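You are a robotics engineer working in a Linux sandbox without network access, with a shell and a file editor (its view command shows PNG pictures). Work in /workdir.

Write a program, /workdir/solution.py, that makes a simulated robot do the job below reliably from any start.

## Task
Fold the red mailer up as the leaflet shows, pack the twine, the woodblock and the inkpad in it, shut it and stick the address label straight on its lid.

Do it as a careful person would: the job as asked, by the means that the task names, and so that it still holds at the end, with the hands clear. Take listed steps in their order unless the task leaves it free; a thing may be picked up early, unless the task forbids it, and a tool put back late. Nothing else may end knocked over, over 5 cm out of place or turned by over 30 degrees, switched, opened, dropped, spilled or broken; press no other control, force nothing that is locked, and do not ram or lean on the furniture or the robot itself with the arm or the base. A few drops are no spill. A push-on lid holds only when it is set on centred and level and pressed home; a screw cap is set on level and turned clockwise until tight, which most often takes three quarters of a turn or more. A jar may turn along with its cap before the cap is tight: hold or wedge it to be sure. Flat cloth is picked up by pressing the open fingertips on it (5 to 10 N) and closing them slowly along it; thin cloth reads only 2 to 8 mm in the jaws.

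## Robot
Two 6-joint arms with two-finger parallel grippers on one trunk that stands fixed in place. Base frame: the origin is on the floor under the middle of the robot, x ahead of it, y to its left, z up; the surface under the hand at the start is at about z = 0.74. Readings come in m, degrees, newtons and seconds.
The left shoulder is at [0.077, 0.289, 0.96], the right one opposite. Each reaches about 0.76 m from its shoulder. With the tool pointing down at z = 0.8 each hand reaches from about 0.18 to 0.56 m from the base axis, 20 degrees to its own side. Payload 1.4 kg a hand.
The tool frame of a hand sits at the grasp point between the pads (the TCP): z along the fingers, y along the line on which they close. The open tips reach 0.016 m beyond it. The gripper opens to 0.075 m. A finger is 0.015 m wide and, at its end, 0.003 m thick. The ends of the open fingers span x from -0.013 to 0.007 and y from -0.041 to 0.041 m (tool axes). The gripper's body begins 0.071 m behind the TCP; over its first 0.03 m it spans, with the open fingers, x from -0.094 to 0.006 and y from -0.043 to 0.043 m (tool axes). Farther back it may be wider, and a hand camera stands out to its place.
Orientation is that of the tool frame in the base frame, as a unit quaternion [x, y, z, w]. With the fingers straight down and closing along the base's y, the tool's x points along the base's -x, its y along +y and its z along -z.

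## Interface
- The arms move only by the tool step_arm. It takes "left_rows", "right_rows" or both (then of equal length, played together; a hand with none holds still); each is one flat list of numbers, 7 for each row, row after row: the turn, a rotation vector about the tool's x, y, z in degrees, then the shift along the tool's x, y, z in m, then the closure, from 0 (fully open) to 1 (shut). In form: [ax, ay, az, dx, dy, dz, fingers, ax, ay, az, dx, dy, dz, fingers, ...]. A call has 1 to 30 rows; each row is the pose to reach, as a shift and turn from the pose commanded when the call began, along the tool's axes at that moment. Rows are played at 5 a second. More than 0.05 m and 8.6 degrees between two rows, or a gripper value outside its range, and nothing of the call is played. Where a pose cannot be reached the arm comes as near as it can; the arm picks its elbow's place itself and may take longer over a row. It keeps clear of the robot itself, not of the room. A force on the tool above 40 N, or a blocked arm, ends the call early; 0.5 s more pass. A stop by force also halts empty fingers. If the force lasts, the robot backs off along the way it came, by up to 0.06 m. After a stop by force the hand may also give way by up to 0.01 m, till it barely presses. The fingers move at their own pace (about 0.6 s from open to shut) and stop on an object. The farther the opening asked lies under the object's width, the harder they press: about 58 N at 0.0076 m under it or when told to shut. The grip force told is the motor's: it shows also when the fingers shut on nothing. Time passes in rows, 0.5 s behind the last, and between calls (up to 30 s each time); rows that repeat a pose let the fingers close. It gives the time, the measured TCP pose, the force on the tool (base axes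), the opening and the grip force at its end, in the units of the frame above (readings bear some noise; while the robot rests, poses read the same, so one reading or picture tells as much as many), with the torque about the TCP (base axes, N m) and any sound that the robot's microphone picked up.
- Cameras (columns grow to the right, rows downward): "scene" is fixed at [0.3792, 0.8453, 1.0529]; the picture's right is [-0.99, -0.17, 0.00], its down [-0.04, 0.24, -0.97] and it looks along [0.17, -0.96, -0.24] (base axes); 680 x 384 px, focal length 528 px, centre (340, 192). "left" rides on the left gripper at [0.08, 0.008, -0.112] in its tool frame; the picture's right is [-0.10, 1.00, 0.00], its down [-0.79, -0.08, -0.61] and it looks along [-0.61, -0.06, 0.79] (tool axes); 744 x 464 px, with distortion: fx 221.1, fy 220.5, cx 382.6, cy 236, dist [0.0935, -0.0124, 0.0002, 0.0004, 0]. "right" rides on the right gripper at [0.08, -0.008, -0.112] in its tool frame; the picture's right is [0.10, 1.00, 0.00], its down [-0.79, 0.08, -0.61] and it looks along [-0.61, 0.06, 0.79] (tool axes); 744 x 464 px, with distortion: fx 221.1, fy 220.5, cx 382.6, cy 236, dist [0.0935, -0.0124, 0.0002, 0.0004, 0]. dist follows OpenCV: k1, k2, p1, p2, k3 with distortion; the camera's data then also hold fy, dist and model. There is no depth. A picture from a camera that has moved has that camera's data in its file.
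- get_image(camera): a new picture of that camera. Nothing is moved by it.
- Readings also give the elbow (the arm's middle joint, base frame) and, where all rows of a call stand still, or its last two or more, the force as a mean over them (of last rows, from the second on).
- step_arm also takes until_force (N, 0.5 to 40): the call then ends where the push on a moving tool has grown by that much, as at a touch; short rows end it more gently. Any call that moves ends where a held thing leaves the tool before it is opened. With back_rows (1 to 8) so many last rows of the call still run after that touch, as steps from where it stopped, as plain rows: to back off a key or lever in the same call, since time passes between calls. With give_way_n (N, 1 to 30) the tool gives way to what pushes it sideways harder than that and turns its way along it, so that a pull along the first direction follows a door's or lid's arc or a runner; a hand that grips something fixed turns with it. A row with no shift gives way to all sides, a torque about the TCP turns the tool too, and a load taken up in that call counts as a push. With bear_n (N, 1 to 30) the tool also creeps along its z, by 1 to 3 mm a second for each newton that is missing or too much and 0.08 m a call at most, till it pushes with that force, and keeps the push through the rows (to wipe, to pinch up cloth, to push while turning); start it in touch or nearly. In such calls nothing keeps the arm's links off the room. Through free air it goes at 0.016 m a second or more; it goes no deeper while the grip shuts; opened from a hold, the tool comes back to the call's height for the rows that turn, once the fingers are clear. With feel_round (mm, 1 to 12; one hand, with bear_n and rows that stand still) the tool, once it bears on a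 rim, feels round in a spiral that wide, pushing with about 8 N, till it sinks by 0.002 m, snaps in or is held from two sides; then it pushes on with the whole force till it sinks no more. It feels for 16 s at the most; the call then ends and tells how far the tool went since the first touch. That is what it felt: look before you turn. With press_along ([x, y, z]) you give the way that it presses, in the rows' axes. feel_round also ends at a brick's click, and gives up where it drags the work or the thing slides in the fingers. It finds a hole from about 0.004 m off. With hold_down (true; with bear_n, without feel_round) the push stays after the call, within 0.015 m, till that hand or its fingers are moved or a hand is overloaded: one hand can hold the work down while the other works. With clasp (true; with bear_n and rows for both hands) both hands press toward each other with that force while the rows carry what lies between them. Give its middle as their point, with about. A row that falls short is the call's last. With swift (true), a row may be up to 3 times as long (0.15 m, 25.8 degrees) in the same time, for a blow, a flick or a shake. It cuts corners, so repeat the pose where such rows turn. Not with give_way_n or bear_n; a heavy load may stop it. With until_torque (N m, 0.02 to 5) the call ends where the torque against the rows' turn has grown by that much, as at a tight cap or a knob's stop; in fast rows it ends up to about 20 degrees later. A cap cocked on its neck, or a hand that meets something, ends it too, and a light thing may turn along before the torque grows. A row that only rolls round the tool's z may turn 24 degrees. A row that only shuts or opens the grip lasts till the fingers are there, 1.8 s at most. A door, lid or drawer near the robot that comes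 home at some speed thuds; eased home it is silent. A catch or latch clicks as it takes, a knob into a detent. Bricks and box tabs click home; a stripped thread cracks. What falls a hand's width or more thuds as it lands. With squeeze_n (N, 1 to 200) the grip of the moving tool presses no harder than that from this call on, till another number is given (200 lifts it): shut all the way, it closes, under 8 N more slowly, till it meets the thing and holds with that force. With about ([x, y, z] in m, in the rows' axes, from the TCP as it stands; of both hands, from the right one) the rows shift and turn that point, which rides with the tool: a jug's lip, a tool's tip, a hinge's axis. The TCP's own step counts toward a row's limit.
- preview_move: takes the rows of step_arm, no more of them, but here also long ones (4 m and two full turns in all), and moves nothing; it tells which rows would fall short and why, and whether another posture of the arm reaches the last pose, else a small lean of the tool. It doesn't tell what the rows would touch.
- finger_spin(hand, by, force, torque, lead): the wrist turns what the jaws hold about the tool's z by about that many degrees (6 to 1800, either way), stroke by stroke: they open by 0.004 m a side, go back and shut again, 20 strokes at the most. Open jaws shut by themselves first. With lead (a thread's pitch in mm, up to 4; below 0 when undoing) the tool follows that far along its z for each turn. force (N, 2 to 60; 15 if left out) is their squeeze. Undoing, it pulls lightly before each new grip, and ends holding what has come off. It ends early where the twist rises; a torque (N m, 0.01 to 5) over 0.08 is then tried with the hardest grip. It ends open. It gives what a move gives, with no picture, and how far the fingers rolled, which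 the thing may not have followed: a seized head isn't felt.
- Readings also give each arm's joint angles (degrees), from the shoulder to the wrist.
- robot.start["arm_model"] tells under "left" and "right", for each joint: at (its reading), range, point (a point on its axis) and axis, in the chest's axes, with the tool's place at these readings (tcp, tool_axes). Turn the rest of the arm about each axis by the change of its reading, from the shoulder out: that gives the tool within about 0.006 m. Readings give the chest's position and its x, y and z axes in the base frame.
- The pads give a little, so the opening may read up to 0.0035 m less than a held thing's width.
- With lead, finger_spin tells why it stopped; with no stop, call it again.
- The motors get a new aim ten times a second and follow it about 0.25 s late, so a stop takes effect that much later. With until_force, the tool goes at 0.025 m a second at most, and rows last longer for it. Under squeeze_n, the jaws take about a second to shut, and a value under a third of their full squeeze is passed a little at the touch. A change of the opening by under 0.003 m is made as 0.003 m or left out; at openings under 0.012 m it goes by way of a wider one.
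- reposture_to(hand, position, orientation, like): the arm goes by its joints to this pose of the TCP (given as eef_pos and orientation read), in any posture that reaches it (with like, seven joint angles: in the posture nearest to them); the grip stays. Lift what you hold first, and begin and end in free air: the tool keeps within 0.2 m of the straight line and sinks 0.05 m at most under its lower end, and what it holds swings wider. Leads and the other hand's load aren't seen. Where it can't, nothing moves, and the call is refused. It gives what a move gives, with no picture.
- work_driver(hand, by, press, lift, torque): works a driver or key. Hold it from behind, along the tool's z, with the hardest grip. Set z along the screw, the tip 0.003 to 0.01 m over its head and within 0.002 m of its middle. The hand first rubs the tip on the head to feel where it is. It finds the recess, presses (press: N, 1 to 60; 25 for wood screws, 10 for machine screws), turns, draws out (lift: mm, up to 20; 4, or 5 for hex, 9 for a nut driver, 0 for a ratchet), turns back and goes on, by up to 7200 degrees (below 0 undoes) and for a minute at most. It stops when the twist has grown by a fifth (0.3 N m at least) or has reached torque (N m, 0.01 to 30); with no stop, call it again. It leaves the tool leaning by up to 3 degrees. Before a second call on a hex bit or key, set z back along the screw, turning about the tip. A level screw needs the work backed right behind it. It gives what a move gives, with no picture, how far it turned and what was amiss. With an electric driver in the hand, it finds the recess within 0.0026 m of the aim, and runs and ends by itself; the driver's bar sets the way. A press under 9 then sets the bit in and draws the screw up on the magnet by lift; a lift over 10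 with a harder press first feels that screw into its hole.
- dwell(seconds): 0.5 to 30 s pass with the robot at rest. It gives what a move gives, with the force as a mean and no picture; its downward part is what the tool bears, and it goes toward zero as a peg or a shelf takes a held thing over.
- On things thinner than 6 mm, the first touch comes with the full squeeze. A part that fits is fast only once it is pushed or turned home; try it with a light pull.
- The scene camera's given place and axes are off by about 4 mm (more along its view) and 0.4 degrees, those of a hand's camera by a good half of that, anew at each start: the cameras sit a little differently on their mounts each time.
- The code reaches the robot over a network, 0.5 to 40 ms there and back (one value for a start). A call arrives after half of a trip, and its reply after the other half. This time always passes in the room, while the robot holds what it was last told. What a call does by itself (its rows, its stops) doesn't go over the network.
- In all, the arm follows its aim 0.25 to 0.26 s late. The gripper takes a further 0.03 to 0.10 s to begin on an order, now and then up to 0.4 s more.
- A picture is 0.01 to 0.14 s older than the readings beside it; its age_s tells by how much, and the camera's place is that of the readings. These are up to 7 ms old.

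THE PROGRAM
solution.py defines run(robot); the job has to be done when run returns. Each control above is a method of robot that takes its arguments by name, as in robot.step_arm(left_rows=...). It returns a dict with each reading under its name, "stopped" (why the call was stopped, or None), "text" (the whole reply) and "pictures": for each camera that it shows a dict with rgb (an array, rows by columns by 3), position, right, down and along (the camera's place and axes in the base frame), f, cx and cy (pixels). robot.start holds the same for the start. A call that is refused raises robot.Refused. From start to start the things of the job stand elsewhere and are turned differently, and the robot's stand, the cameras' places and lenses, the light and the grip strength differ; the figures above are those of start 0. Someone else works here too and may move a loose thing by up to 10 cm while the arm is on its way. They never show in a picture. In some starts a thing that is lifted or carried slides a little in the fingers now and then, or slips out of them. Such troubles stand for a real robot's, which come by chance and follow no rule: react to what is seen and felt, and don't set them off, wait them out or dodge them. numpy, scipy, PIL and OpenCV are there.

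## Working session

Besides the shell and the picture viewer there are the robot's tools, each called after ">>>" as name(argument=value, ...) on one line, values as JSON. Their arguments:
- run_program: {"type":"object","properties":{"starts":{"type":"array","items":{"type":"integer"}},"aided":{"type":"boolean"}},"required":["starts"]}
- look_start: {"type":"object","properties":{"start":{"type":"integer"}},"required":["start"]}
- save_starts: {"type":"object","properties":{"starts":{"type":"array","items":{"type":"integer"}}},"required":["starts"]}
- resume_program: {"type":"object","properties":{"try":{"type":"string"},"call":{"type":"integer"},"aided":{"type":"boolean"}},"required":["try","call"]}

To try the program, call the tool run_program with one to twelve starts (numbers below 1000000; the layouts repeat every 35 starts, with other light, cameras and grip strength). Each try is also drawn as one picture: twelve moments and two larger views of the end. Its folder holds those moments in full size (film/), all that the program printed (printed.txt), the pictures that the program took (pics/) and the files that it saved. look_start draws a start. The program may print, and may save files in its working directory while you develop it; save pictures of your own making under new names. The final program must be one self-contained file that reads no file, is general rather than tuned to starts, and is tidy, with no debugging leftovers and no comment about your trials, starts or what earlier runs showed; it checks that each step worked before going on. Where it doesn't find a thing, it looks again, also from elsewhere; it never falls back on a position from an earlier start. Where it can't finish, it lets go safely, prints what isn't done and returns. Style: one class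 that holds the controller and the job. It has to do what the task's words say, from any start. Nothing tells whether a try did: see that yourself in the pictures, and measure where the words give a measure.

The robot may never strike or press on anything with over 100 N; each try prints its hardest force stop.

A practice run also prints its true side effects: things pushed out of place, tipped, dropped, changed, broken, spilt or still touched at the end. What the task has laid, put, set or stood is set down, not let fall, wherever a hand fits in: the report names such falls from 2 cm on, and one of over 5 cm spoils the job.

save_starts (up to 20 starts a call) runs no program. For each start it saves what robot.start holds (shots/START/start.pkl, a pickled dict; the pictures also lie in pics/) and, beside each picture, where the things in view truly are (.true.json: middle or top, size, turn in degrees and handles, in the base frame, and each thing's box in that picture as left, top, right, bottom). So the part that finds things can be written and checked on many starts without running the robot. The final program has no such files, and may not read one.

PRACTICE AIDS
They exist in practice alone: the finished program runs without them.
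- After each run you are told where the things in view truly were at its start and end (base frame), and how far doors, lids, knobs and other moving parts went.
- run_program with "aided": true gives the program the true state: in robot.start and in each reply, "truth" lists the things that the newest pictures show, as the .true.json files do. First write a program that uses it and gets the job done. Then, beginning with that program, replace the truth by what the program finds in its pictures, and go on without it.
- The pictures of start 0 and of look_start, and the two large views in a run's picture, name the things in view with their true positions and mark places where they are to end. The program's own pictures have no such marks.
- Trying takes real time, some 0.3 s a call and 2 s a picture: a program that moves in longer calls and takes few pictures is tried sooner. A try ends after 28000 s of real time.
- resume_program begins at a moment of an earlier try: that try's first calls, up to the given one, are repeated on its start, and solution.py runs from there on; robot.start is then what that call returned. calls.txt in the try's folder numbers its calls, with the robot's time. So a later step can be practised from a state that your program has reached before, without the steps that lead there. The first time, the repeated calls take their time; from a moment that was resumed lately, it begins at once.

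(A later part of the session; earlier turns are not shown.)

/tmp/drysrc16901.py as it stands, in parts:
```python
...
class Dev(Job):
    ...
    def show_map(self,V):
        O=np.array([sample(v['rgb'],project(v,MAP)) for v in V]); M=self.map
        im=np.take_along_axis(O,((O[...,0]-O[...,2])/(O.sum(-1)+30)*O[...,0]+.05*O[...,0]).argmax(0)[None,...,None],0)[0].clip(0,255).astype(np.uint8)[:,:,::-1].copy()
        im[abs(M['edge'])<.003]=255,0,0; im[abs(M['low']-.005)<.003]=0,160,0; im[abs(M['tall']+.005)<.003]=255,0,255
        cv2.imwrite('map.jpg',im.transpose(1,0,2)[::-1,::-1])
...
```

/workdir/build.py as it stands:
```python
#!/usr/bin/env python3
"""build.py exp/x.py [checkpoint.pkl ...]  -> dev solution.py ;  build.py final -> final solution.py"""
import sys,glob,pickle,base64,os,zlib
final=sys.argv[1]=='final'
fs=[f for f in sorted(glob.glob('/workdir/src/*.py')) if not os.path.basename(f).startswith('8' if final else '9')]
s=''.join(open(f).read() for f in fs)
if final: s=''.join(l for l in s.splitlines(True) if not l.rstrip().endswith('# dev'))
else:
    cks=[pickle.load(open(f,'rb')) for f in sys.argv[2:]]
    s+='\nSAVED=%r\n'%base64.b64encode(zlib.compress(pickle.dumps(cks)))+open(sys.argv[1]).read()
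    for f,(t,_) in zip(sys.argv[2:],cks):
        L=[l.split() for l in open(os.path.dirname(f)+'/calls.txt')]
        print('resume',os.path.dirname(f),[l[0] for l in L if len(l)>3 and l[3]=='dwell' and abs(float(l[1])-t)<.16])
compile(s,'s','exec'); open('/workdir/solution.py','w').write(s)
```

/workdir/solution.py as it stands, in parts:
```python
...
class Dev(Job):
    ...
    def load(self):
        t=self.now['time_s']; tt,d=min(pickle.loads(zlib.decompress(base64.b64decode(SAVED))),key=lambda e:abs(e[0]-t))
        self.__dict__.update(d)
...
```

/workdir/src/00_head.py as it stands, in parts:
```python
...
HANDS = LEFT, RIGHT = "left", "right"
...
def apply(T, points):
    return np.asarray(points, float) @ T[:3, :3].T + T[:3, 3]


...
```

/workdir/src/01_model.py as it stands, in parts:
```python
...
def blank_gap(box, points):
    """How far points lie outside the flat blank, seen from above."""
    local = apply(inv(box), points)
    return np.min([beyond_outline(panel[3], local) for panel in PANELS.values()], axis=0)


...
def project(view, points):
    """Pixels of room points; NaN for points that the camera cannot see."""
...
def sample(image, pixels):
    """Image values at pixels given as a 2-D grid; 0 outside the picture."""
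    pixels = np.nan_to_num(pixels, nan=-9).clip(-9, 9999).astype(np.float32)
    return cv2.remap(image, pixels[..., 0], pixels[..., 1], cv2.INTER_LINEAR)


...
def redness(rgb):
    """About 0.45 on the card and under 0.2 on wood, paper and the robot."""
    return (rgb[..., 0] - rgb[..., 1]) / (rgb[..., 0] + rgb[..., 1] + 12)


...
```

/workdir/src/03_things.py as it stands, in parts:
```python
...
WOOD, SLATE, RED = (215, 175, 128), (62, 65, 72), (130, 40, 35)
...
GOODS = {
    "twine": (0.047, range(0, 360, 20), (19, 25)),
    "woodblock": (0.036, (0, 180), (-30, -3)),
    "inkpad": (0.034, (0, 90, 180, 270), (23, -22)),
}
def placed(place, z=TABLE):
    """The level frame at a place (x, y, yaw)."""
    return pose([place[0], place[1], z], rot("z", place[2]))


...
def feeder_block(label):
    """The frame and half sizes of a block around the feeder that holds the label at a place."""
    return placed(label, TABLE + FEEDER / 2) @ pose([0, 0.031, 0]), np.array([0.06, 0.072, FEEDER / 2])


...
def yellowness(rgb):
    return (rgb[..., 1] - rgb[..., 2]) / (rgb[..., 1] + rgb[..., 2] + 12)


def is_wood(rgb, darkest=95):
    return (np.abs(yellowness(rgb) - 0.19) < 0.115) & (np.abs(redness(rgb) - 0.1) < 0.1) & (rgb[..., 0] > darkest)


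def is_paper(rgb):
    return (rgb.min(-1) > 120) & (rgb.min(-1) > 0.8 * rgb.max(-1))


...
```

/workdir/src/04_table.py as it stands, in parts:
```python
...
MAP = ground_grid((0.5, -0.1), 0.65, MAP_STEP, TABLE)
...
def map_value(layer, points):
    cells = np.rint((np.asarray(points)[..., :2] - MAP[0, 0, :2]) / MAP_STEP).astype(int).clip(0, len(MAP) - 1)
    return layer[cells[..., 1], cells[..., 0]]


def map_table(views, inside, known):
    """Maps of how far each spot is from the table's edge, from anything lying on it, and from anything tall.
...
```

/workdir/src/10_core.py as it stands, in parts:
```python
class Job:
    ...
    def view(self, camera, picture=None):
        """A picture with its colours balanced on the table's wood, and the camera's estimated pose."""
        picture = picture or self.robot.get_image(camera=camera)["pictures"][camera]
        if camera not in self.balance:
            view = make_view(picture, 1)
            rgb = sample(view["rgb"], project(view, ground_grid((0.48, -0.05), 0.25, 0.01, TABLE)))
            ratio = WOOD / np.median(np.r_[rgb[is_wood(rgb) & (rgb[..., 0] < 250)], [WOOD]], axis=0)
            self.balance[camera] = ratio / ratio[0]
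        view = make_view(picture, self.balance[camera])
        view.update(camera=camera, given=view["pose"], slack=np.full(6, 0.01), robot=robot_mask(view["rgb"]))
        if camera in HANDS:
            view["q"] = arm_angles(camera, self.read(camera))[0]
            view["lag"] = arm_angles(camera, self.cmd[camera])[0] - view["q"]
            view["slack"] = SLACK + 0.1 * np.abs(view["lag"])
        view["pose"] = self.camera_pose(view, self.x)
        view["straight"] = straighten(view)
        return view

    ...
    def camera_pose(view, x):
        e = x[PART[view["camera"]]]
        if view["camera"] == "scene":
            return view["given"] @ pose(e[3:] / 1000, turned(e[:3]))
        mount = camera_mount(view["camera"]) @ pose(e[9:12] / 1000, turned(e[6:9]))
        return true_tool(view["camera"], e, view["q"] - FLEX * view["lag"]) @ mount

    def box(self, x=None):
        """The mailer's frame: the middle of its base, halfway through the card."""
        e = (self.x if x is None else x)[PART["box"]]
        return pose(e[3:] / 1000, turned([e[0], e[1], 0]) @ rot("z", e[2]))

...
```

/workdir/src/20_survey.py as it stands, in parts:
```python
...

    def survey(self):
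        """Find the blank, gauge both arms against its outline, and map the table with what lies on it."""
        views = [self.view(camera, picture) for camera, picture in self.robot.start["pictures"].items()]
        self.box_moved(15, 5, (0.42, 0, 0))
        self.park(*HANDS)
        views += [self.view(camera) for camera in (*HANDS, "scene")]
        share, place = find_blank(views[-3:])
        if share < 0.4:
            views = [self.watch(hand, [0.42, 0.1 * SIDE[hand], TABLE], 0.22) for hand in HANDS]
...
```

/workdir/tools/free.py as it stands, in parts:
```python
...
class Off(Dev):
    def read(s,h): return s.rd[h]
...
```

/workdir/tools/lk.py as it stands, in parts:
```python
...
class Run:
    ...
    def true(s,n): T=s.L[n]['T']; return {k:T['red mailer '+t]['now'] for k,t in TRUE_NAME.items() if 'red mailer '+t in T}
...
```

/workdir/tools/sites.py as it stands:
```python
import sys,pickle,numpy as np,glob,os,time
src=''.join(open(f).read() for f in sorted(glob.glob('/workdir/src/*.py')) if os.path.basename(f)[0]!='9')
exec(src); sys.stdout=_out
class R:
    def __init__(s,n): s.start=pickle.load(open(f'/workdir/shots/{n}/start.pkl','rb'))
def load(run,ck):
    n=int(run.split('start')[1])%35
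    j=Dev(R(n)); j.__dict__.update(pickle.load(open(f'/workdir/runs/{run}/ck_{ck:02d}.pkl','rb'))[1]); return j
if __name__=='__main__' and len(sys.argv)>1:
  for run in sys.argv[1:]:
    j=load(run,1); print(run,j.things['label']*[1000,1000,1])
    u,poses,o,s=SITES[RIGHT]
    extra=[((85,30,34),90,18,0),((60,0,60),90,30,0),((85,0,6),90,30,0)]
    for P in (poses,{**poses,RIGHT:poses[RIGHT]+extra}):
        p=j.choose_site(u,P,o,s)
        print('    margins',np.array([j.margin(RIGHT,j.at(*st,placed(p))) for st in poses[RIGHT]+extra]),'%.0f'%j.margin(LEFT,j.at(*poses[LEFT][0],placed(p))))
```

View /tmp/m.png

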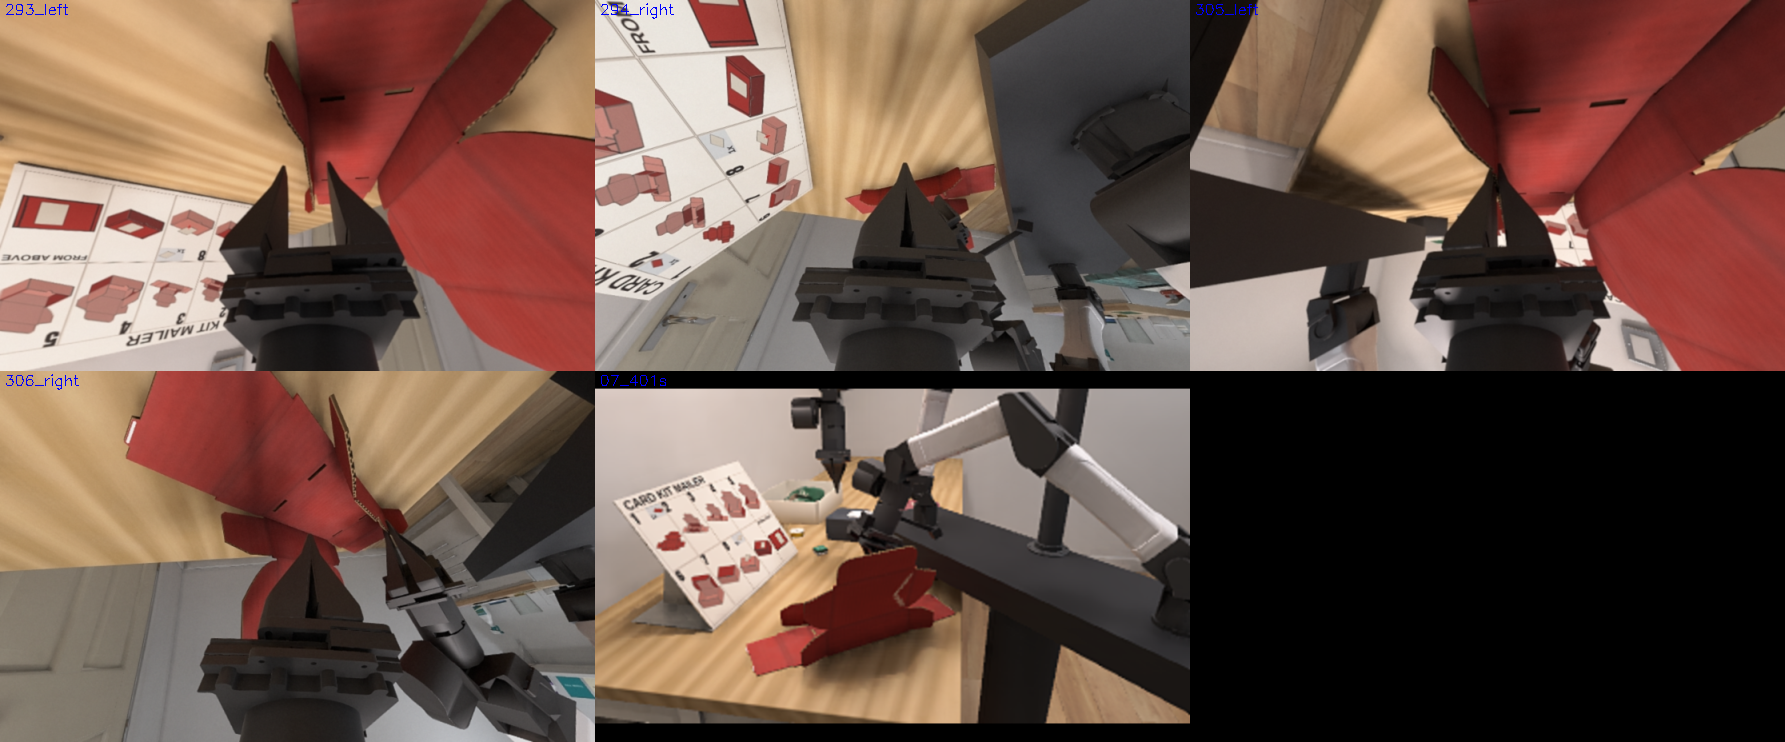

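```bash
cd /workdir; python3 tools/aside.py 112_558 086_173; python3 - <<'E'
import json,glob
for f in glob.glob('/workdir/shots/33/pics/*.true.json'):
    for t in json.load(open(f))['things']:
        if 'leaflet' in t['name'] or 'feeder' in t['name']: print(t['name'],t['centre'],t['yaw'])
import pickle
for r in ('112_start558','086_start173','086_start138'):
  for ck in sorted(glob.glob(f'/workdir/runs/{r}/ck_*.pkl')):
    TT=pickle.load(open(ck,'rb'))[1]['TT']; print(r,ck[-6:-4],[(TT[n]['centre'],TT[n]['yaw']) for n in ('leaflet',) if n in TT])
E
python3 build.py final; awk 'length>120' solution.py
```

```text
112_558 33 | twi>r(240,-725) r191/51 e60/47 | ink>r(260,-525) r43/43 e54/44 | woo>r(250,-585) r87/24 e71/21
086_173 33 | twi>r(235,-720) r186/52 e60/50 | woo>r(260,-525) r44/41 e70/41 | ink>r(245,-585) r88/24 e55/22
112_start558 01 [([0.526, -0.509, 0.873], -137.0)]
086_start173 01 [([0.526, -0.509, 0.873], -137.0)]
086_start173 02 [([0.526, -0.509, 0.873], -137.0)]
086_start173 03 [([0.526, -0.509, 0.873], -137.0)]
086_start173 04 [([0.526, -0.509, 0.873], -137.0)]
086_start173 05 [([0.526, -0.509, 0.873], -137.0)]
086_start173 06 [([0.526, -0.509, 0.873], -137.0)]
086_start173 07 [([0.526, -0.509, 0.873], -137.0)]
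086_start173 08 [([0.526, -0.509, 0.873], -137.0)]
086_start173 09 [([0.526, -0.509, 0.873], -137.0)]
086_start173 10 [([0.526, -0.509, 0.873], -137.0)]
086_start173 11 [([0.526, -0.509, 0.873], -137.0)]
086_start173 12 [([0.526, -0.509, 0.873], -137.0)]
086_start173 13 [([0.526, -0.509, 0.873], -137.0)]
086_start138 01 [([0.526, -0.509, 0.873], -137.0)]
086_start138 02 [([0.536, -0.517, 0.873], -140.0)]
086_start138 03 [([0.536, -0.517, 0.873], -140.0)]
086_start138 04 [([0.536, -0.517, 0.873], -140.0)]
086_start138 05 [([0.536, -0.517, 0.873], -140.0)]
086_start138 06 [([0.536, -0.517, 0.873], -140.0)]
086_start138 07 [([0.536, -0.517, 0.873], -140.0)]
086_start138 08 [([0.536, -0.517, 0.873], -140.0)]
086_start138 09 [([0.536, -0.517, 0.873], -140.0)]
086_start138 10 [([0.536, -0.517, 0.873], -140.0)]
086_start138 11 [([0.536, -0.517, 0.873], -140.0)]
086_start138 12 [([0.536, -0.517, 0.873], -140.0)]
086_start138 13 [([0.536, -0.517, 0.873], -140.0)]
```

```bash
cd /workdir; cat > /tmp/lf.py <<'E'
import sys; sys.argv=sys.argv[:1]
exec(open('/workdir/tools/sites.py').read())
out=[]
for f in sorted(glob.glob('/workdir/runs/*/ck_01.pkl'))[-110:]:
    d=pickle.load(open(f,'rb'))[1]; t=d['TT'].get('leaflet')
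    if not t or 'tall' not in d.get('map',{}) or d['map']['low'].shape!=MAP.shape[:2]: continue
    P=apply(placed([*t['centre'][:2],t['yaw']]),[(x,-.112,0) for x in(-.18,0,.18)])
    lo,ta=(1000*map_value(d['map'][k],P) for k in('low','tall'))
    out.append((max(lo.max(),ta.max()),f.split('/')[3],lo,ta))
print(t,len(out)); out.sort(key=lambda o:-o[0])
for o in out[:14]+out[14::12]: print(o[1],int(o[1].split('start')[1])%35,o[2],o[3])
E
python3 /tmp/lf.py
```

```text
{'name': 'leaflet', 'centre': [0.526, -0.509, 0.873], 'size': [0.42, 0.193, 0.265], 'yaw': -137.0, 'tilt': 0, 'foot_top_z': [0.74, 1.005]} 7
109_start523 33 [47 46 68] [265 109 68]
086_start138 33 [106 47 61] [161 47 61]
066_start33 33 [29 27 25] [29 27 25]
112_start558 33 [28 28 25] [28 28 25]
068_start13 13 [26 25 20] [26 25 20]
086_start173 33 [25 25 21] [25 25 21]
085_start118 13 [21 15 15] [21 15 15]
```

```bash
cd /workdir; cat > /tmp/lf2.py <<'E'
import sys; sys.argv=sys.argv[:1]
exec(open('/workdir/tools/sites.py').read())
def survey_views(run):
    j=load(run,1); V=pickle.load(open(f'/workdir/runs/{run}/looks.pkl','rb'))[0][:22]
    for v in V: v['rgb']=cv2.imdecode(v['jpg'],1)[:,:,::-1].astype(np.float32); v['pose']=j.camera_pose(v,j.x)
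    return j,V
if __name__=='__main__':
  rows=[]
  for run in ('109_start523','086_start138','112_start558'):
    j,V=survey_views(run); print(run,{k:np.round(b,2).tolist() for k,b in j.balance.items()})
    L=placed([.526,-.509,-137])
    for p in ((-.18,-.08),(0,-.08),(0,-.15)):
        c=np.array([sample(v['rgb'],project(v,apply(L,[[[*p,0]]])))[0,0] for v in V]); s=c.max(-1)>85
        print(p,' '.join('%s%.0f/%.0f/%.0f'%(v['camera'][0],a[0],100*yellowness(a),100*redness(a)) for v,a,k in zip(V,c,s) if k))
    rows.append(np.hstack([cv2.resize(V[i]['rgb'][:,:,::-1],(500,312)) for i in (3,4,9,17)]))
  cv2.imwrite('/tmp/m.png',np.vstack(rows))
E
python3 /tmp/lf2.py; grep -n "def redness" -A8 src/01_model.py
```

```text
109_start523 {'scene': [1.0, 1.03, 1.11], 'right': [1.0, 1.08, 1.19], 'left': [1.0, 0.99, 0.95]}
(-0.18, -0.08) s225/1/2 r239/0/3 l156/8/5 r236/1/3 s227/1/3 l158/8/6 l143/13/10 l113/13/9 l113/11/8 l93/15/9 l190/7/5 r206/1/3 r238/1/3 r232/1/3
(0, -0.08) s176/2/3 r185/1/4 l122/8/5 l199/10/6 r239/1/3 s222/1/2 l131/12/8 l146/8/5 l163/8/5 l134/12/10 r235/2/3
(0, -0.15) s144/11/36 r145/13/16 l107/18/40 l192/18/25 r210/14/10 s185/12/35 l165/19/33 l169/18/36 l161/13/43 l158/17/36 l161/16/38 r232/11/20
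086_start138 {'scene': [1.0, 1.05, 1.12], 'right': [1.0, 1.06, 1.13], 'left': [1.0, 1.02, 0.98]}
(-0.18, -0.08) s215/2/3 r190/0/3 l191/8/5 r205/1/3 s214/2/3 l181/9/6 l165/13/8 l131/16/9 l120/15/9 l103/15/11 l196/7/4 r178/0/3 r190/1/3 r179/0/3
(0, -0.08) s217/2/3 r194/1/3 l195/9/6 l218/11/6 r210/0/2 s218/2/3 l192/10/7 l159/12/8 l139/8/5 l134/9/6 l156/13/9 r190/1/2
(0, -0.15) s206/10/33 r204/11/12 l221/16/36 l229/17/25 r183/13/11 s189/12/32 l195/17/31 l191/15/35 l191/14/41 l178/15/37 l182/16/31 r180/9/29
112_start558 {'scene': [1.0, 0.98, 0.92], 'right': [1.0, 1.1, 1.16], 'left': [1.0, 0.95, 0.91]}
(-0.18, -0.08) s252/3/2 r232/2/4 l235/3/4 r252/1/2 s253/3/2 l238/3/4 l188/7/7 l148/6/6 l106/7/7 l160/5/4 l231/3/4 r244/1/3 r245/2/3 r198/2/3
(0, -0.08) s248/3/2 l162/7/8 r253/1/2 s245/3/2 l240/5/4 l168/5/6 l161/3/5 l248/3/4 l150/7/6 r206/2/3
(0, -0.15) s213/11/34 r223/11/17 l223/12/28 r226/12/11 s216/10/34 l186/10/34 l176/5/43 l217/8/38 l171/9/35 r191/8/34
136:def redness(rgb):
137-    """About 0.45 on the card and under 0.2 on wood, paper and the robot."""
138-    return (rgb[..., 0] - rgb[..., 1]) / (rgb[..., 0] + rgb[..., 1] + 12)
139-
140-
141-def is_card(rgb):
142-    return (redness(rgb) > 0.27) & (rgb[..., 2] > 0.66 * rgb[..., 1] - 4)
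143-
144-[ WARN:0@0.680] global loadsave.cpp:1063 imwrite_ Unsupported depth image for selected encoder is fallbacked to CV_8U.
```

View /tmp/m.png

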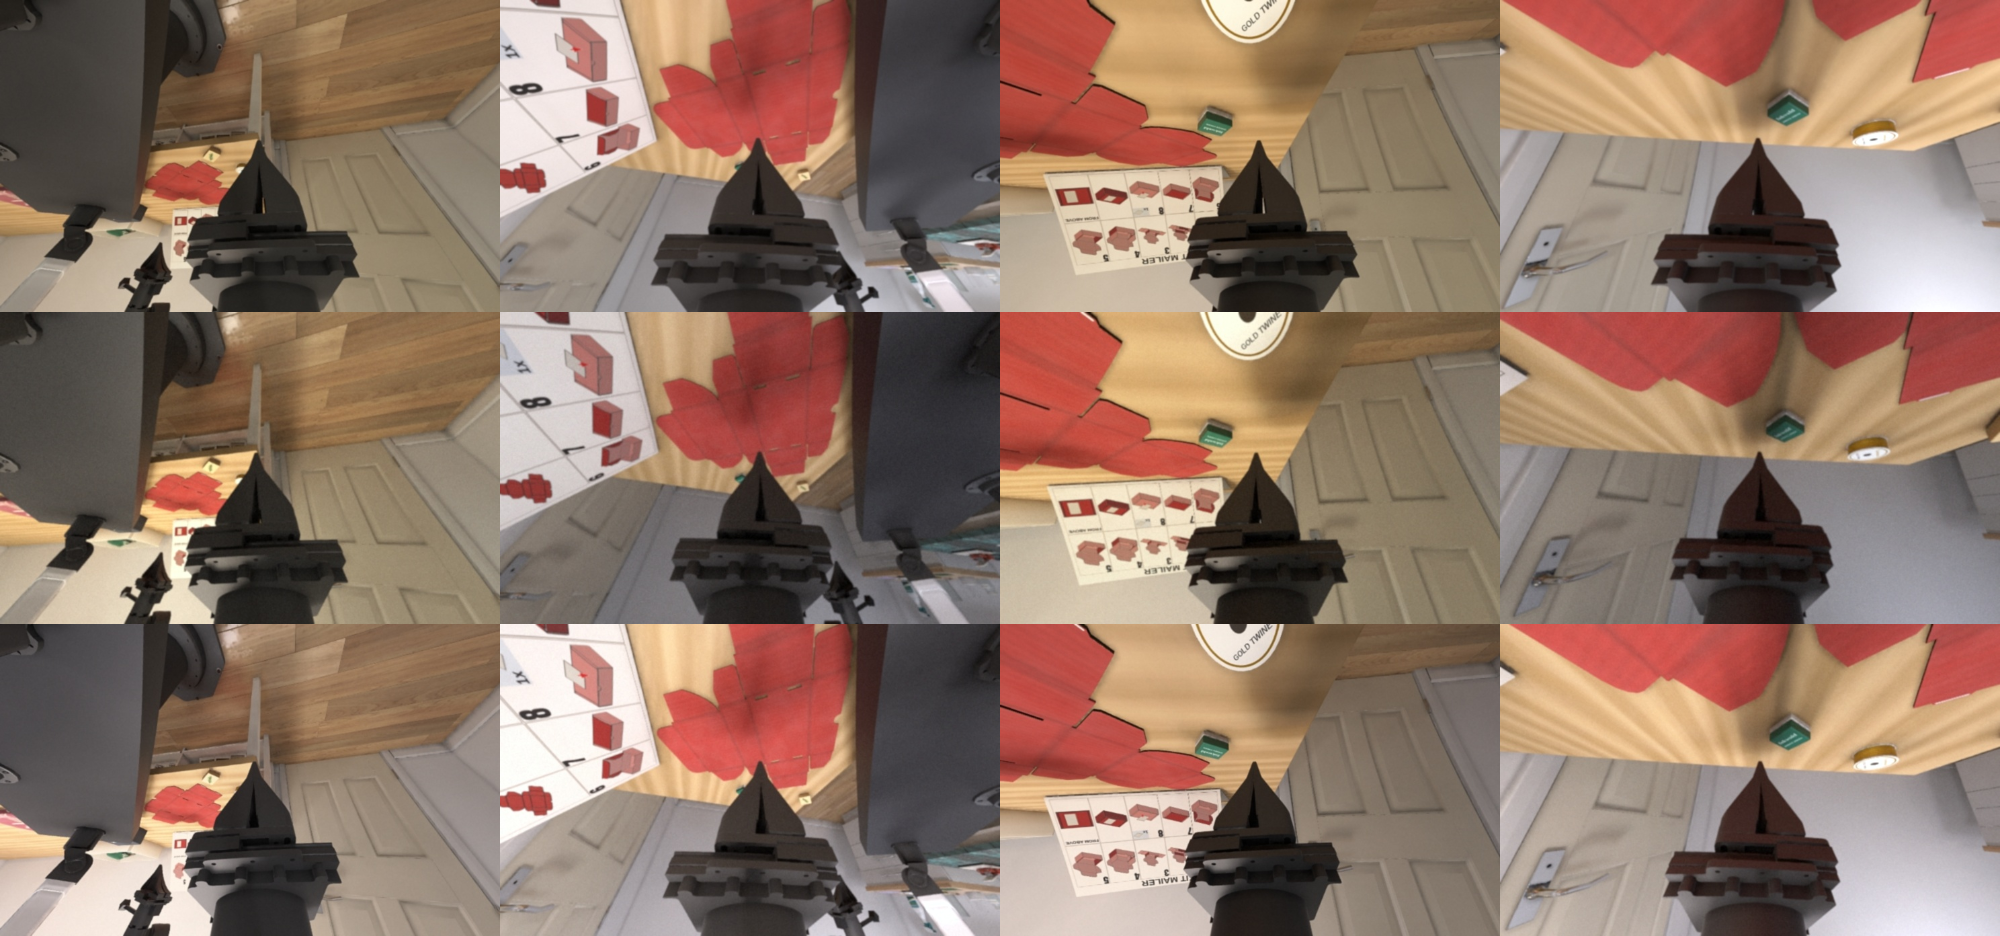

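```bash
cd /workdir; cat > /tmp/lf3.py <<'E'
__name__='x'
exec(open('/tmp/lf2.py').read())
runs=[r.replace('_','_start') for r in ('109_523 112_558 112_545 '+open('/tmp/A').read()+' '+open('/tmp/B').read()).split()]
for run in runs:
    try: j,V=survey_views(run)
    except Exception as e: print(run,'--'); continue
    ring=MAP[np.abs(blank_gap(j.box(),MAP)-0.035)<0.02][None]
    s=''
    for cam in (*HANDS,'scene'):
        rgb=np.concatenate([sample(v['rgb'],project(v,ring))[0] for v in V if v['camera']==cam])
        ok=is_wood(rgb)&(rgb[:,0]<250); r=WOOD/np.median(np.r_[rgb[ok],[WOOD]],0); r/=r[0]
        s+=' %s %.2f %.2f (%d%%)'%(cam[0],r[1],r[2],100*ok.mean())
    print(run,int(run.split('start')[1])%35,s)
E
python3 /tmp/lf3.py
```

```text
109_start523 33  l 1.04 1.15 (52%) r 1.00 0.99 (38%) s 1.00 1.00 (75%)
112_start558 33  l 1.01 1.00 (45%) r 0.99 0.97 (37%) s 1.00 1.00 (54%)
112_start545 20  l 1.01 1.02 (43%) r 1.01 1.01 (35%) s 1.00 0.99 (77%)
085_start105 0  l 1.00 1.00 (58%) r 0.99 0.99 (63%) s 0.99 0.99 (81%)
085_start106 1  l 0.97 1.02 (31%) r 1.00 1.01 (59%) s 0.99 0.99 (89%)
098_start352 2  l 1.00 1.01 (52%) r 1.00 1.01 (53%) s 1.00 1.02 (81%)
090_start143 3  l 1.00 1.00 (57%) r 1.00 1.00 (55%) s 1.00 1.00 (90%)
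083_start74 4  l 1.01 1.04 (30%) r 1.00 1.02 (50%) s 1.01 1.02 (69%)
085_start110 5  l 1.00 1.01 (59%) r 1.00 1.00 (50%) s 1.00 0.99 (79%)
085_start111 6  l 1.00 1.01 (49%) r 1.00 1.01 (44%) s 1.00 1.00 (55%)
104_start427 7  l 0.98 0.98 (61%) r 0.99 0.98 (45%) s 1.00 0.98 (85%)
109_start498 8  l 0.98 0.99 (59%) r 1.01 1.08 (58%) s 0.99 0.99 (73%)
090_start114 9  l 0.96 0.94 (13%) r 1.00 1.07 (38%) s 0.99 0.98 (94%)
082_start45 10  l 0.99 0.99 (59%) r 0.99 0.99 (48%) s 1.00 0.98 (77%)
090_start151 11  l 1.00 1.00 (59%) r 1.00 1.01 (68%) s 1.00 0.99 (88%)
085_start117 12  l 1.01 1.01 (49%) r 1.00 1.01 (48%) s 1.00 1.01 (83%)
085_start118 13  l 0.99 0.96 (50%) r 1.00 1.00 (45%) s 1.00 1.00 (68%)
085_start119 14  l 1.00 1.00 (64%) r 1.00 1.00 (56%) s 1.00 0.99 (80%)
085_start120 15  l 1.01 1.00 (41%) r 0.99 1.00 (40%) s 1.00 0.98 (74%)
090_start156 16  l 1.00 0.99 (62%) r 0.99 0.99 (28%) s 1.00 0.99 (85%)
090_start122 17  l 0.94 0.92 (31%) r 0.95 0.98 (42%) s 1.00 1.00 (74%)
090_start158 18  l 0.99 0.99 (52%) r 1.00 1.00 (55%) s 0.99 1.00 (93%)
083_start54 19  l 1.00 1.00 (48%) r 0.99 1.01 (48%) s 1.00 1.00 (81%)
090_start160 20  l 0.99 1.00 (52%) r 1.00 1.00 (46%) s 1.00 0.99 (83%)
086_start126 21  l 1.00 0.99 (45%) r 1.00 0.99 (45%) s 0.99 0.99 (69%)
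086_start127 22  l 1.00 1.00 (56%) r 1.00 1.01 (63%) s 1.00 1.00 (81%)
086_start128 23  l 1.00 1.02 (52%) r 0.99 0.98 (39%) s 1.00 1.00 (53%)
090_start129 24  l 1.00 0.99 (51%) r 1.00 1.02 (63%) s 1.00 1.01 (83%)
090_start165 25  l 0.94 0.99 (24%) r 0.96 0.98 (8%) s 0.99 0.98 (73%)
090_start166 26  l 0.99 0.99 (50%) r 0.99 1.02 (54%) s 1.00 1.00 (77%)
083_start62 27  l 1.00 0.99 (53%) r 1.01 1.02 (44%) s 1.00 1.02 (71%)
090_start168 28  l 0.99 0.98 (53%) r 0.98 0.96 (49%) s 1.00 0.99 (60%)
083_start64 29  l 0.97 0.96 (51%) r 0.98 1.01 (56%) s 1.00 1.00 (75%)
083_start65 30  l 1.01 1.02 (56%) r 0.99 0.97 (36%) s 1.00 1.00 (72%)
083_start66 31  l 1.04 1.06 (43%) r 1.00 1.01 (53%) s 1.00 0.99 (41%)
083_start67 32  l 0.99 0.98 (47%) r 0.99 0.99 (58%) s 0.99 0.99 (88%)
086_start138 33  l 1.02 1.12 (52%) r 0.99 0.98 (39%) s 1.00 1.01 (76%)
086_start173 33  l 1.00 0.99 (39%) r 0.99 0.97 (36%) s 1.00 0.99 (75%)
083_start69 34  l 1.00 1.01 (58%) r 1.00 1.01 (49%) s 1.00 1.00 (76%)
```

```bash
cd /workdir; python3 - <<'E'
import sys; sys.path.insert(0,'tools'); from ed import *
sub('03_things',('''def is_paper(rgb):''','''def wood_gains(rgb):
    """The colour gains that give the wood among some pixels its usual hue."""
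    gains = WOOD / np.median(np.r_[rgb[is_wood(rgb) & (rgb[..., 0] < 250)], [WOOD]], axis=0)
    return gains / gains[0]


def is_paper(rgb):'''))
sub('10_core',('''            ratio = WOOD / np.median(np.r_[rgb[is_wood(rgb) & (rgb[..., 0] < 250)], [WOOD]], axis=0)
            self.balance[camera] = ratio / ratio[0]
''','''            self.balance[camera] = wood_gains(rgb)
'''))
sub('20_survey',('''    def survey(self):''','''    def rebalance(self, views):
        """Take out a yellow cast that is left where a camera's first picture showed more floor than table."""
        around = MAP[np.abs(blank_gap(self.box(), MAP) - 0.035) < 0.02][None]
        for camera in self.balance:
            own = [view for view in views if view["camera"] == camera]
            gains = wood_gains(np.array([sample(view["rgb"], project(view, around)) for view in own])).clip(1)
            self.balance[camera] *= gains
            for view in own:
                view["rgb"] *= gains

    def survey(self):'''),('''            view["pose"] = self.camera_pose(view, self.x)
        for name, centre''','''            view["pose"] = self.camera_pose(view, self.x)
        self.rebalance(views)
        for name, centre'''))
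E
cat > /tmp/lf4.py <<'E'
__name__='x'
exec(open('/tmp/lf2.py').read())
os.chdir('/tmp'); ims=[]
for run in ('109_start523','086_start138','109_start498','090_start114','083_start66'):
    j,V=survey_views(run); j.rebalance(V)
    feeder = feeder_block(j.things["label"])[0]
    known = (blank_gap(j.box(), MAP) < 0.02) | (norm(MAP - feeder[:3, 3], axis=-1) < 0.15)
    for name in GOODS: known |= norm(MAP[..., :2] - j.things[name][:2], axis=-1) < 0.05
    j.map = map_table(V, np.array([j.box()[:2, 3], *(j.things[name][:2] for name in GOODS)]), known); j.show_map(V)
    ims.append(np.vstack([cv2.imread(f'/workdir/runs/{run}/map.jpg'),cv2.imread('map.jpg')]))
cv2.imwrite('/tmp/m.png',cv2.resize(np.hstack(ims),None,fx=1.4,fy=1.4))
E
python3 /tmp/lf4.py
```

```text
(no output)
```

View /tmp/m.png

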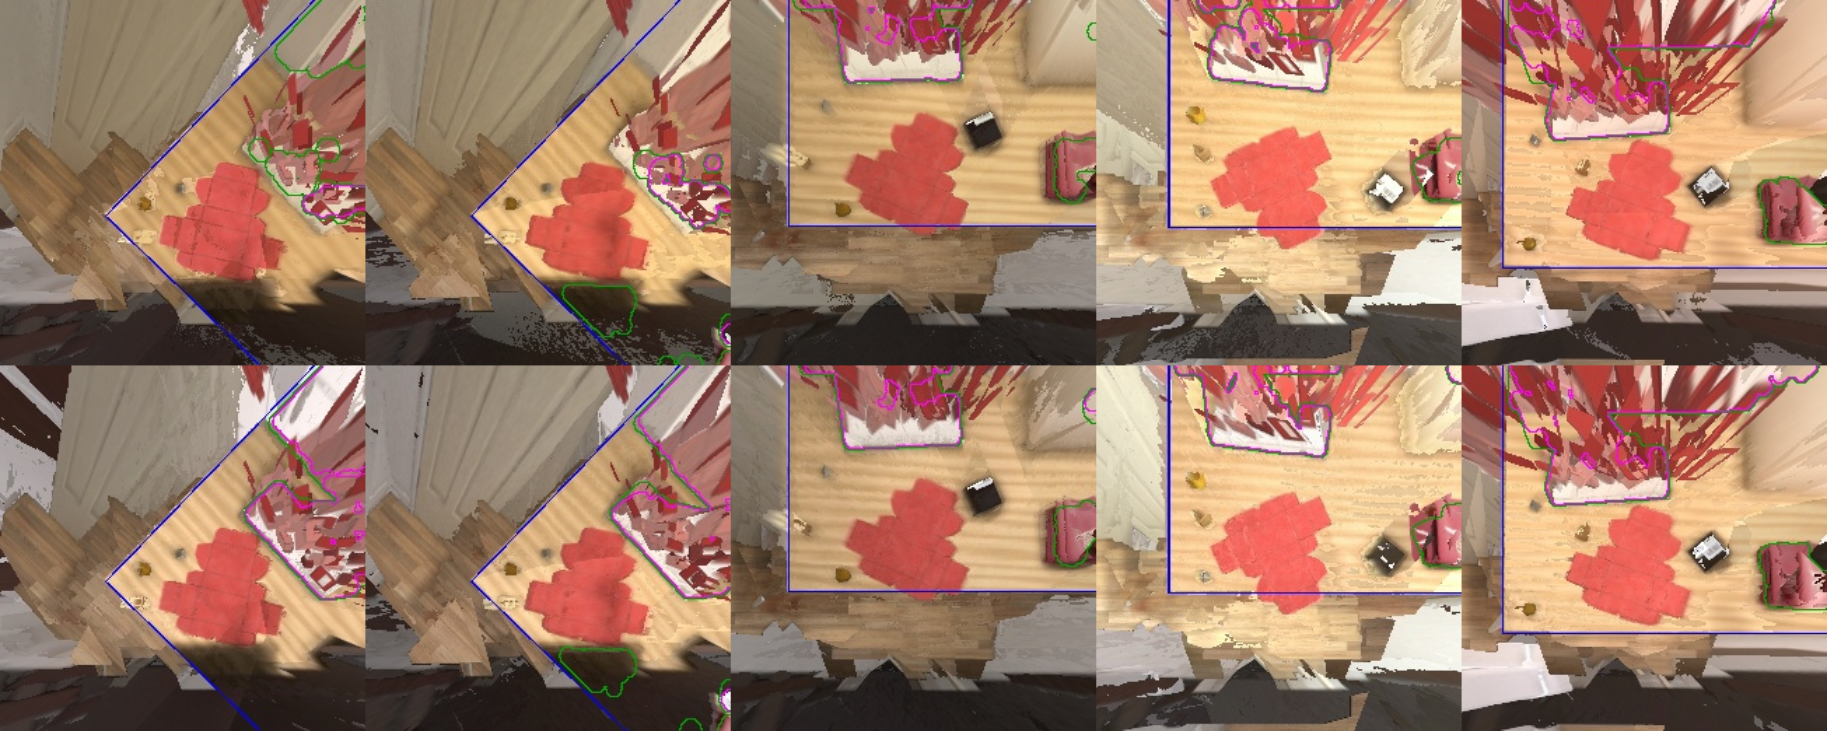

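```bash
cd /workdir; python3 - <<'E'
import sys; sys.path.insert(0,'tools'); from ed import *
sub('20_survey',('for camera in self.balance:','for camera in {view["camera"] for view in views}:'))
E
python3 build.py final; awk 'length>120' solution.py; cp solution.py bak/final_117.py; cp -r src bak/src_117
```

```text
(no output)
```

>>> run_program(starts=[663,698,608,595,597,598,599,600,601,603,604,605])

```text
start 663: the program ran to its end; ended at 1048 s after 615 calls; force stops 0; side effects: none; picture: runs/117_start663/film.png
truly, at the start (base frame, m): red mailer middle [0.284, -0.236, 0.741], turned -103.0 degrees; twine middle [0.422, 0.033, 0.749], turned 81.0 degrees; red mailer inside top [0.288, -0.237, 0.743], turned -103.0 degrees; woodblock middle [0.305, 0.047, 0.749], turned 85.0 degrees; inkpad middle [0.477, -0.094, 0.749], turned -172.0 degrees; address label middle [0.079, -0.589, 0.815], turned -140.0 degrees; red mailer right outer wall middle [0.258, -0.351, 0.741], turned to -0.0 degrees (shut 90.0, open 0.0); red mailer right wall top middle [0.251, -0.382, 0.741], turned to 0.0 degrees (shut 90.0, open 0.0); red mailer right back ear middle [0.342, -0.362, 0.741], turned to 0.0 degrees (shut 90.0, open 0.0); red mailer right inner wall middle [0.243, -0.413, 0.741], turned to 0.0 degrees (shut 90.0, open 0.0); red mailer right front ear middle [0.178, -0.324, 0.741], turned to -0.0 degrees (shut 90.0, open 0.0); red mailer back wall middle [0.368, -0.256, 0.741], turned to -0.0 degrees (shut 90.0, open 0.0); red mailer front wall middle [0.201, -0.217, 0.741], turned to 0.0 degrees (shut 90.0, open 0.0); red mailer right lid wing middle [0.428, -0.37, 0.741], turned to 0.0 degrees (shut 90.0, open 0.0); red mailer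 lid middle [0.449, -0.274, 0.741], turned to -0.0 degrees (shut 90.0, open 0.0); red mailer left outer wall middle [0.311, -0.122, 0.741], turned to -0.0 degrees (shut 90.0, open 0.0)
truly, at the end (base frame, m): address label middle [0.451, -0.086, 0.799], turned -95.0 degrees; red mailer right wall top middle [0.453, -0.15, 0.8], turned to 83.9 degrees (shut 90.0, open 0.0); red mailer right outer wall middle [0.453, -0.153, 0.771], turned to 89.5 degrees (shut 90.0, open 0.0); red mailer right inner wall middle [0.453, -0.146, 0.772], turned to 95.4 degrees (shut 90.0, open 0.0); red mailer front wall middle [0.398, -0.063, 0.77], turned to 89.4 degrees (shut 90.0, open 0.0); red mailer tuck flap middle [0.401, -0.063, 0.769], turned to 88.0 degrees (shut 90.0, open 0.0); red mailer lid middle [0.456, -0.064, 0.797], turned to 91.5 degrees (shut 90.0, open 0.0); leaflet middle [0.541, -0.543, 0.873], turned -138.0 degrees; red mailer left wall top middle [0.457, 0.021, 0.8], turned to 83.3 degrees (shut 90.0, open 0.0); red mailer left outer wall middle [0.457, 0.024, 0.771], turned to 89.6 degrees (shut 90.0, open 0.0); red mailer left inner wall middle [0.457, 0.017, 0.772], turned to 96.0 degrees (shut 90.0, open 0.0); red mailer back wall middle [0.511, -0.066, 0.771], turned to 90.9 degrees (shut 90.0, open 0.0); red mailer left lid wing middle [0.457, 0.008, 0.776], turned to 103.3 degrees (shut 90.0, open 0.0); label feeder middle [0.107, -0.622, 0.777], turned -140.0 degrees
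truly, parts that move: red mailer right outer wall turns from 90 (shut) to 0 (open) degrees: -0 at the start, -0.1 to 90.4 on the way, 89.5 at the end; red mailer right wall top turns from 90 (shut) to 0 (open) degrees: 0 at the start, -0.1 to 98.6 on the way, 83.9 at the end; red mailer right back ear turns from 90 (shut) to 0 (open) degrees: 0 at the start, -35.4 to 160.6 on the way, 89.5 at the end; red mailer right inner wall turns from 90 (shut) to 0 (open) degrees: 0 at the start, 0 to 110.7 on the way, 95.4 at the end; red mailer right front ear turns from 90 (shut) to 0 (open) degrees: -0 at the start, -52.3 to 163.4 on the way, 89.5 at the end; red mailer back wall turns from 90 (shut) to 0 (open) degrees: -0 at the start, -0.1 to 150.3 on the way, 90.9 at the end; red mailer front wall turns from 90 (shut) to 0 (open) degrees: 0 at the start, 0 to 155.1 on the way, 89.4 at the end; red mailer right lid wing turns from 90 (shut) to 0 (open) degrees: 0 at the start, -1.5 to 172 on the way, 101.9 at the end

start 698: the program ran to its end; ended at 970 s after 575 calls; force stops 0; side effects: none; picture: runs/117_start698/film.png
truly, at the start (base frame, m): red mailer middle [0.284, -0.236, 0.741], turned -103.0 degrees; twine middle [0.422, 0.032, 0.749], turned 81.0 degrees; red mailer inside top [0.288, -0.237, 0.743], turned -103.0 degrees; woodblock middle [0.305, 0.047, 0.749], turned 85.0 degrees; inkpad middle [0.477, -0.094, 0.749], turned -172.0 degrees; address label middle [0.079, -0.589, 0.815], turned -140.0 degrees; red mailer right outer wall middle [0.258, -0.351, 0.741], turned to -0.0 degrees (shut 90.0, open 0.0); red mailer right wall top middle [0.25, -0.382, 0.741], turned to 0.0 degrees (shut 90.0, open 0.0); red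 mailer right back ear middle [0.342, -0.362, 0.741], turned to 0.0 degrees (shut 90.0, open 0.0); red mailer right inner wall middle [0.243, -0.413, 0.741], turned to 0.0 degrees (shut 90.0, open 0.0); red mailer right front ear middle [0.177, -0.324, 0.741], turned to -0.0 degrees (shut 90.0, open 0.0); red mailer back wall middle [0.368, -0.256, 0.741], turned to -0.0 degrees (shut 90.0, open 0.0); red mailer front wall middle [0.201, -0.217, 0.741], turned to 0.0 degrees (shut 90.0, open 0.0); red mailer right lid wing middle [0.428, -0.37, 0.741], turned to 0.0 degrees (shut 90.0, open 0.0); red mailer lid middle [0.449, -0.275, 0.741], turned to -0.0 degrees (shut 90.0, open 0.0); red mailer left outer wall middle [0.311, -0.122, 0.741], turned to -0.0 degrees (shut 90.0, open 0.0)
truly, at the end (base frame, m): red mailer middle [0.445, -0.056, 0.741], turned -93.0 degrees; address label middle [0.445, -0.074, 0.799], turned -97.0 degrees; red mailer right wall top middle [0.44, -0.141, 0.8], turned to 82.6 degrees (shut 90.0, open 0.0); red mailer right outer wall middle [0.44, -0.144, 0.771], turned to 89.6 degrees (shut 90.0, open 0.0); red mailer right inner wall middle [0.44, -0.137, 0.772], turned to 96.6 degrees (shut 90.0, open 0.0); leaflet middle [0.526, -0.509, 0.873], turned -137.0 degrees; red mailer front wall middle [0.389, -0.052, 0.77], turned to 89.4 degrees (shut 90.0, open 0.0); red mailer lid middle [0.446, -0.056, 0.797], turned to 91.5 degrees (shut 90.0, open 0.0); red mailer tuck flap middle [0.392, -0.052, 0.769], turned to 88.1 degrees (shut 90.0, open 0.0); red mailer left wall top middle [0.45, 0.029, 0.8], turned to 88.1 degrees (shut 90.0, open 0.0); red mailer left outer wall middle [0.451, 0.033, 0.771], turned to 89.5 degrees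 (shut 90.0, open 0.0); red mailer left inner wall middle [0.45, 0.026, 0.771], turned to 91.1 degrees (shut 90.0, open 0.0); red mailer back wall middle [0.501, -0.059, 0.771], turned to 91.0 degrees (shut 90.0, open 0.0); red mailer left lid wing middle [0.45, 0.016, 0.776], turned to 103.3 degrees (shut 90.0, open 0.0); label feeder middle [0.106, -0.622, 0.777], turned -140.0 degrees
truly, parts that move: red mailer right outer wall turns from 90 (shut) to 0 (open) degrees: -0 at the start, -0 to 90.5 on the way, 89.6 at the end; red mailer right wall top turns from 90 (shut) to 0 (open) degrees: 0 at the start, 0 to 99.3 on the way, 82.6 at the end; red mailer right back ear turns from 90 (shut) to 0 (open) degrees: 0 at the start, -42.9 to 161.2 on the way, 89.5 at the end; red mailer right inner wall turns from 90 (shut) to 0 (open) degrees: 0 at the start, 0 to 111.2 on the way, 96.6 at the end; red mailer right front ear turns from 90 (shut) to 0 (open) degrees: -0 at the start, -51.2 to 164.8 on the way, 89.5 at the end; red mailer back wall turns from 90 (shut) to 0 (open) degrees: -0 at the start, -0.1 to 152.3 on the way, 91 at the end; red mailer front wall turns from 90 (shut) to 0 (open) degrees: 0 at the start, 0 to 154.8 on the way, 89.4 at the end; red mailer right lid wing turns from 90 (shut) to 0 (open) degrees: 0 at the start, -1 to 172 on the way, 102 at the end

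start 608: the program ran to its end; ended at 871 s after 549 calls; force stops 1, the hardest at 40 N; side effects: none; picture: runs/117_start608/film.png
truly, at the start (base frame, m): red mailer middle [0.286, -0.145, 0.741], turned -119.0 degrees; twine middle [0.538, -0.024, 0.749], turned -108.0 degrees; red mailer inside top [0.289, -0.147, 0.743], turned -119.0 degrees; woodblock middle [0.368, 0.106, 0.749], turned 52.0 degrees; inkpad middle [0.442, 0.084, 0.749], turned -92.0 degrees; address label middle [0.349, -0.437, 0.815], turned -123.0 degrees; red mailer back wall middle [0.361, -0.186, 0.741], turned to -0.0 degrees (shut 90.0, open 0.0); red mailer right back ear middle [0.307, -0.282, 0.741], turned to 0.0 degrees (shut 90.0, open 0.0); red mailer right outer wall middle [0.23, -0.248, 0.741], turned to -0.0 degrees (shut 90.0, open 0.0); red mailer lid middle [0.435, -0.226, 0.741], turned to -0.0 degrees (shut 90.0, open 0.0); red mailer right lid wing middle [0.388, -0.313, 0.741], turned to 0.0 degrees (shut 90.0, open 0.0); red mailer right wall top middle [0.214, -0.277, 0.741], turned to 0.0 degrees (shut 90.0, open 0.0); red mailer left back ear middle [0.412, -0.089, 0.741], turned to 0.0 degrees (shut 90.0, open 0.0); red mailer right inner wall middle [0.199, -0.305, 0.741], turned to 0.0 degrees (shut 90.0, open 0.0); red mailer front wall middle [0.211, -0.104, 0.741], turned to 0.0 degrees (shut 90.0, open 0.0); red mailer left lid wing middle [0.482, -0.141, 0.741], turned to 0.0 degrees (shut 90.0, open 0.0)
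truly, at the end (base frame, m): address label middle [0.442, -0.028, 0.799], turned -97.0 degrees; label feeder middle [0.385, -0.461, 0.777], turned -123.0 degrees; red mailer right wall top middle [0.434, -0.088, 0.8], turned to 85.2 degrees (shut 90.0, open 0.0); red mailer left wall top middle [0.455, 0.081, 0.8], turned to 84.6 degrees (shut 90.0, open 0.0); red mailer right outer wall middle [0.434, -0.091, 0.771], turned to 89.5 degrees (shut 90.0, open 0.0); red mailer right inner wall middle [0.435, -0.084, 0.772], turned to 94.0 degrees (shut 90.0, open 0.0); red mailer left outer wall middle [0.455, 0.084, 0.771], turned to 89.5 degrees (shut 90.0, open 0.0); red mailer right lid wing middle [0.436, -0.076, 0.776], turned to 102.0 degrees (shut 90.0, open 0.0); red mailer left inner wall middle [0.455, 0.077, 0.772], turned to 94.6 degrees (shut 90.0, open 0.0); red mailer left lid wing middle [0.454, 0.068, 0.776], turned to 103.3 degrees (shut 90.0, open 0.0); red mailer front wall middle [0.388, 0.003, 0.77], turned to 89.4 degrees (shut 90.0, open 0.0); red mailer tuck flap middle [0.391, 0.003, 0.769], turned to 88.0 degrees (shut 90.0, open 0.0); red mailer lid middle [0.445, -0.004, 0.797], turned to 91.5 degrees (shut 90.0, open 0.0); red mailer back wall middle [0.5, -0.011, 0.771], turned to 90.9 degrees (shut 90.0, open 0.0); leaflet middle [0.709, -0.303, 0.873], turned -105.0 degrees
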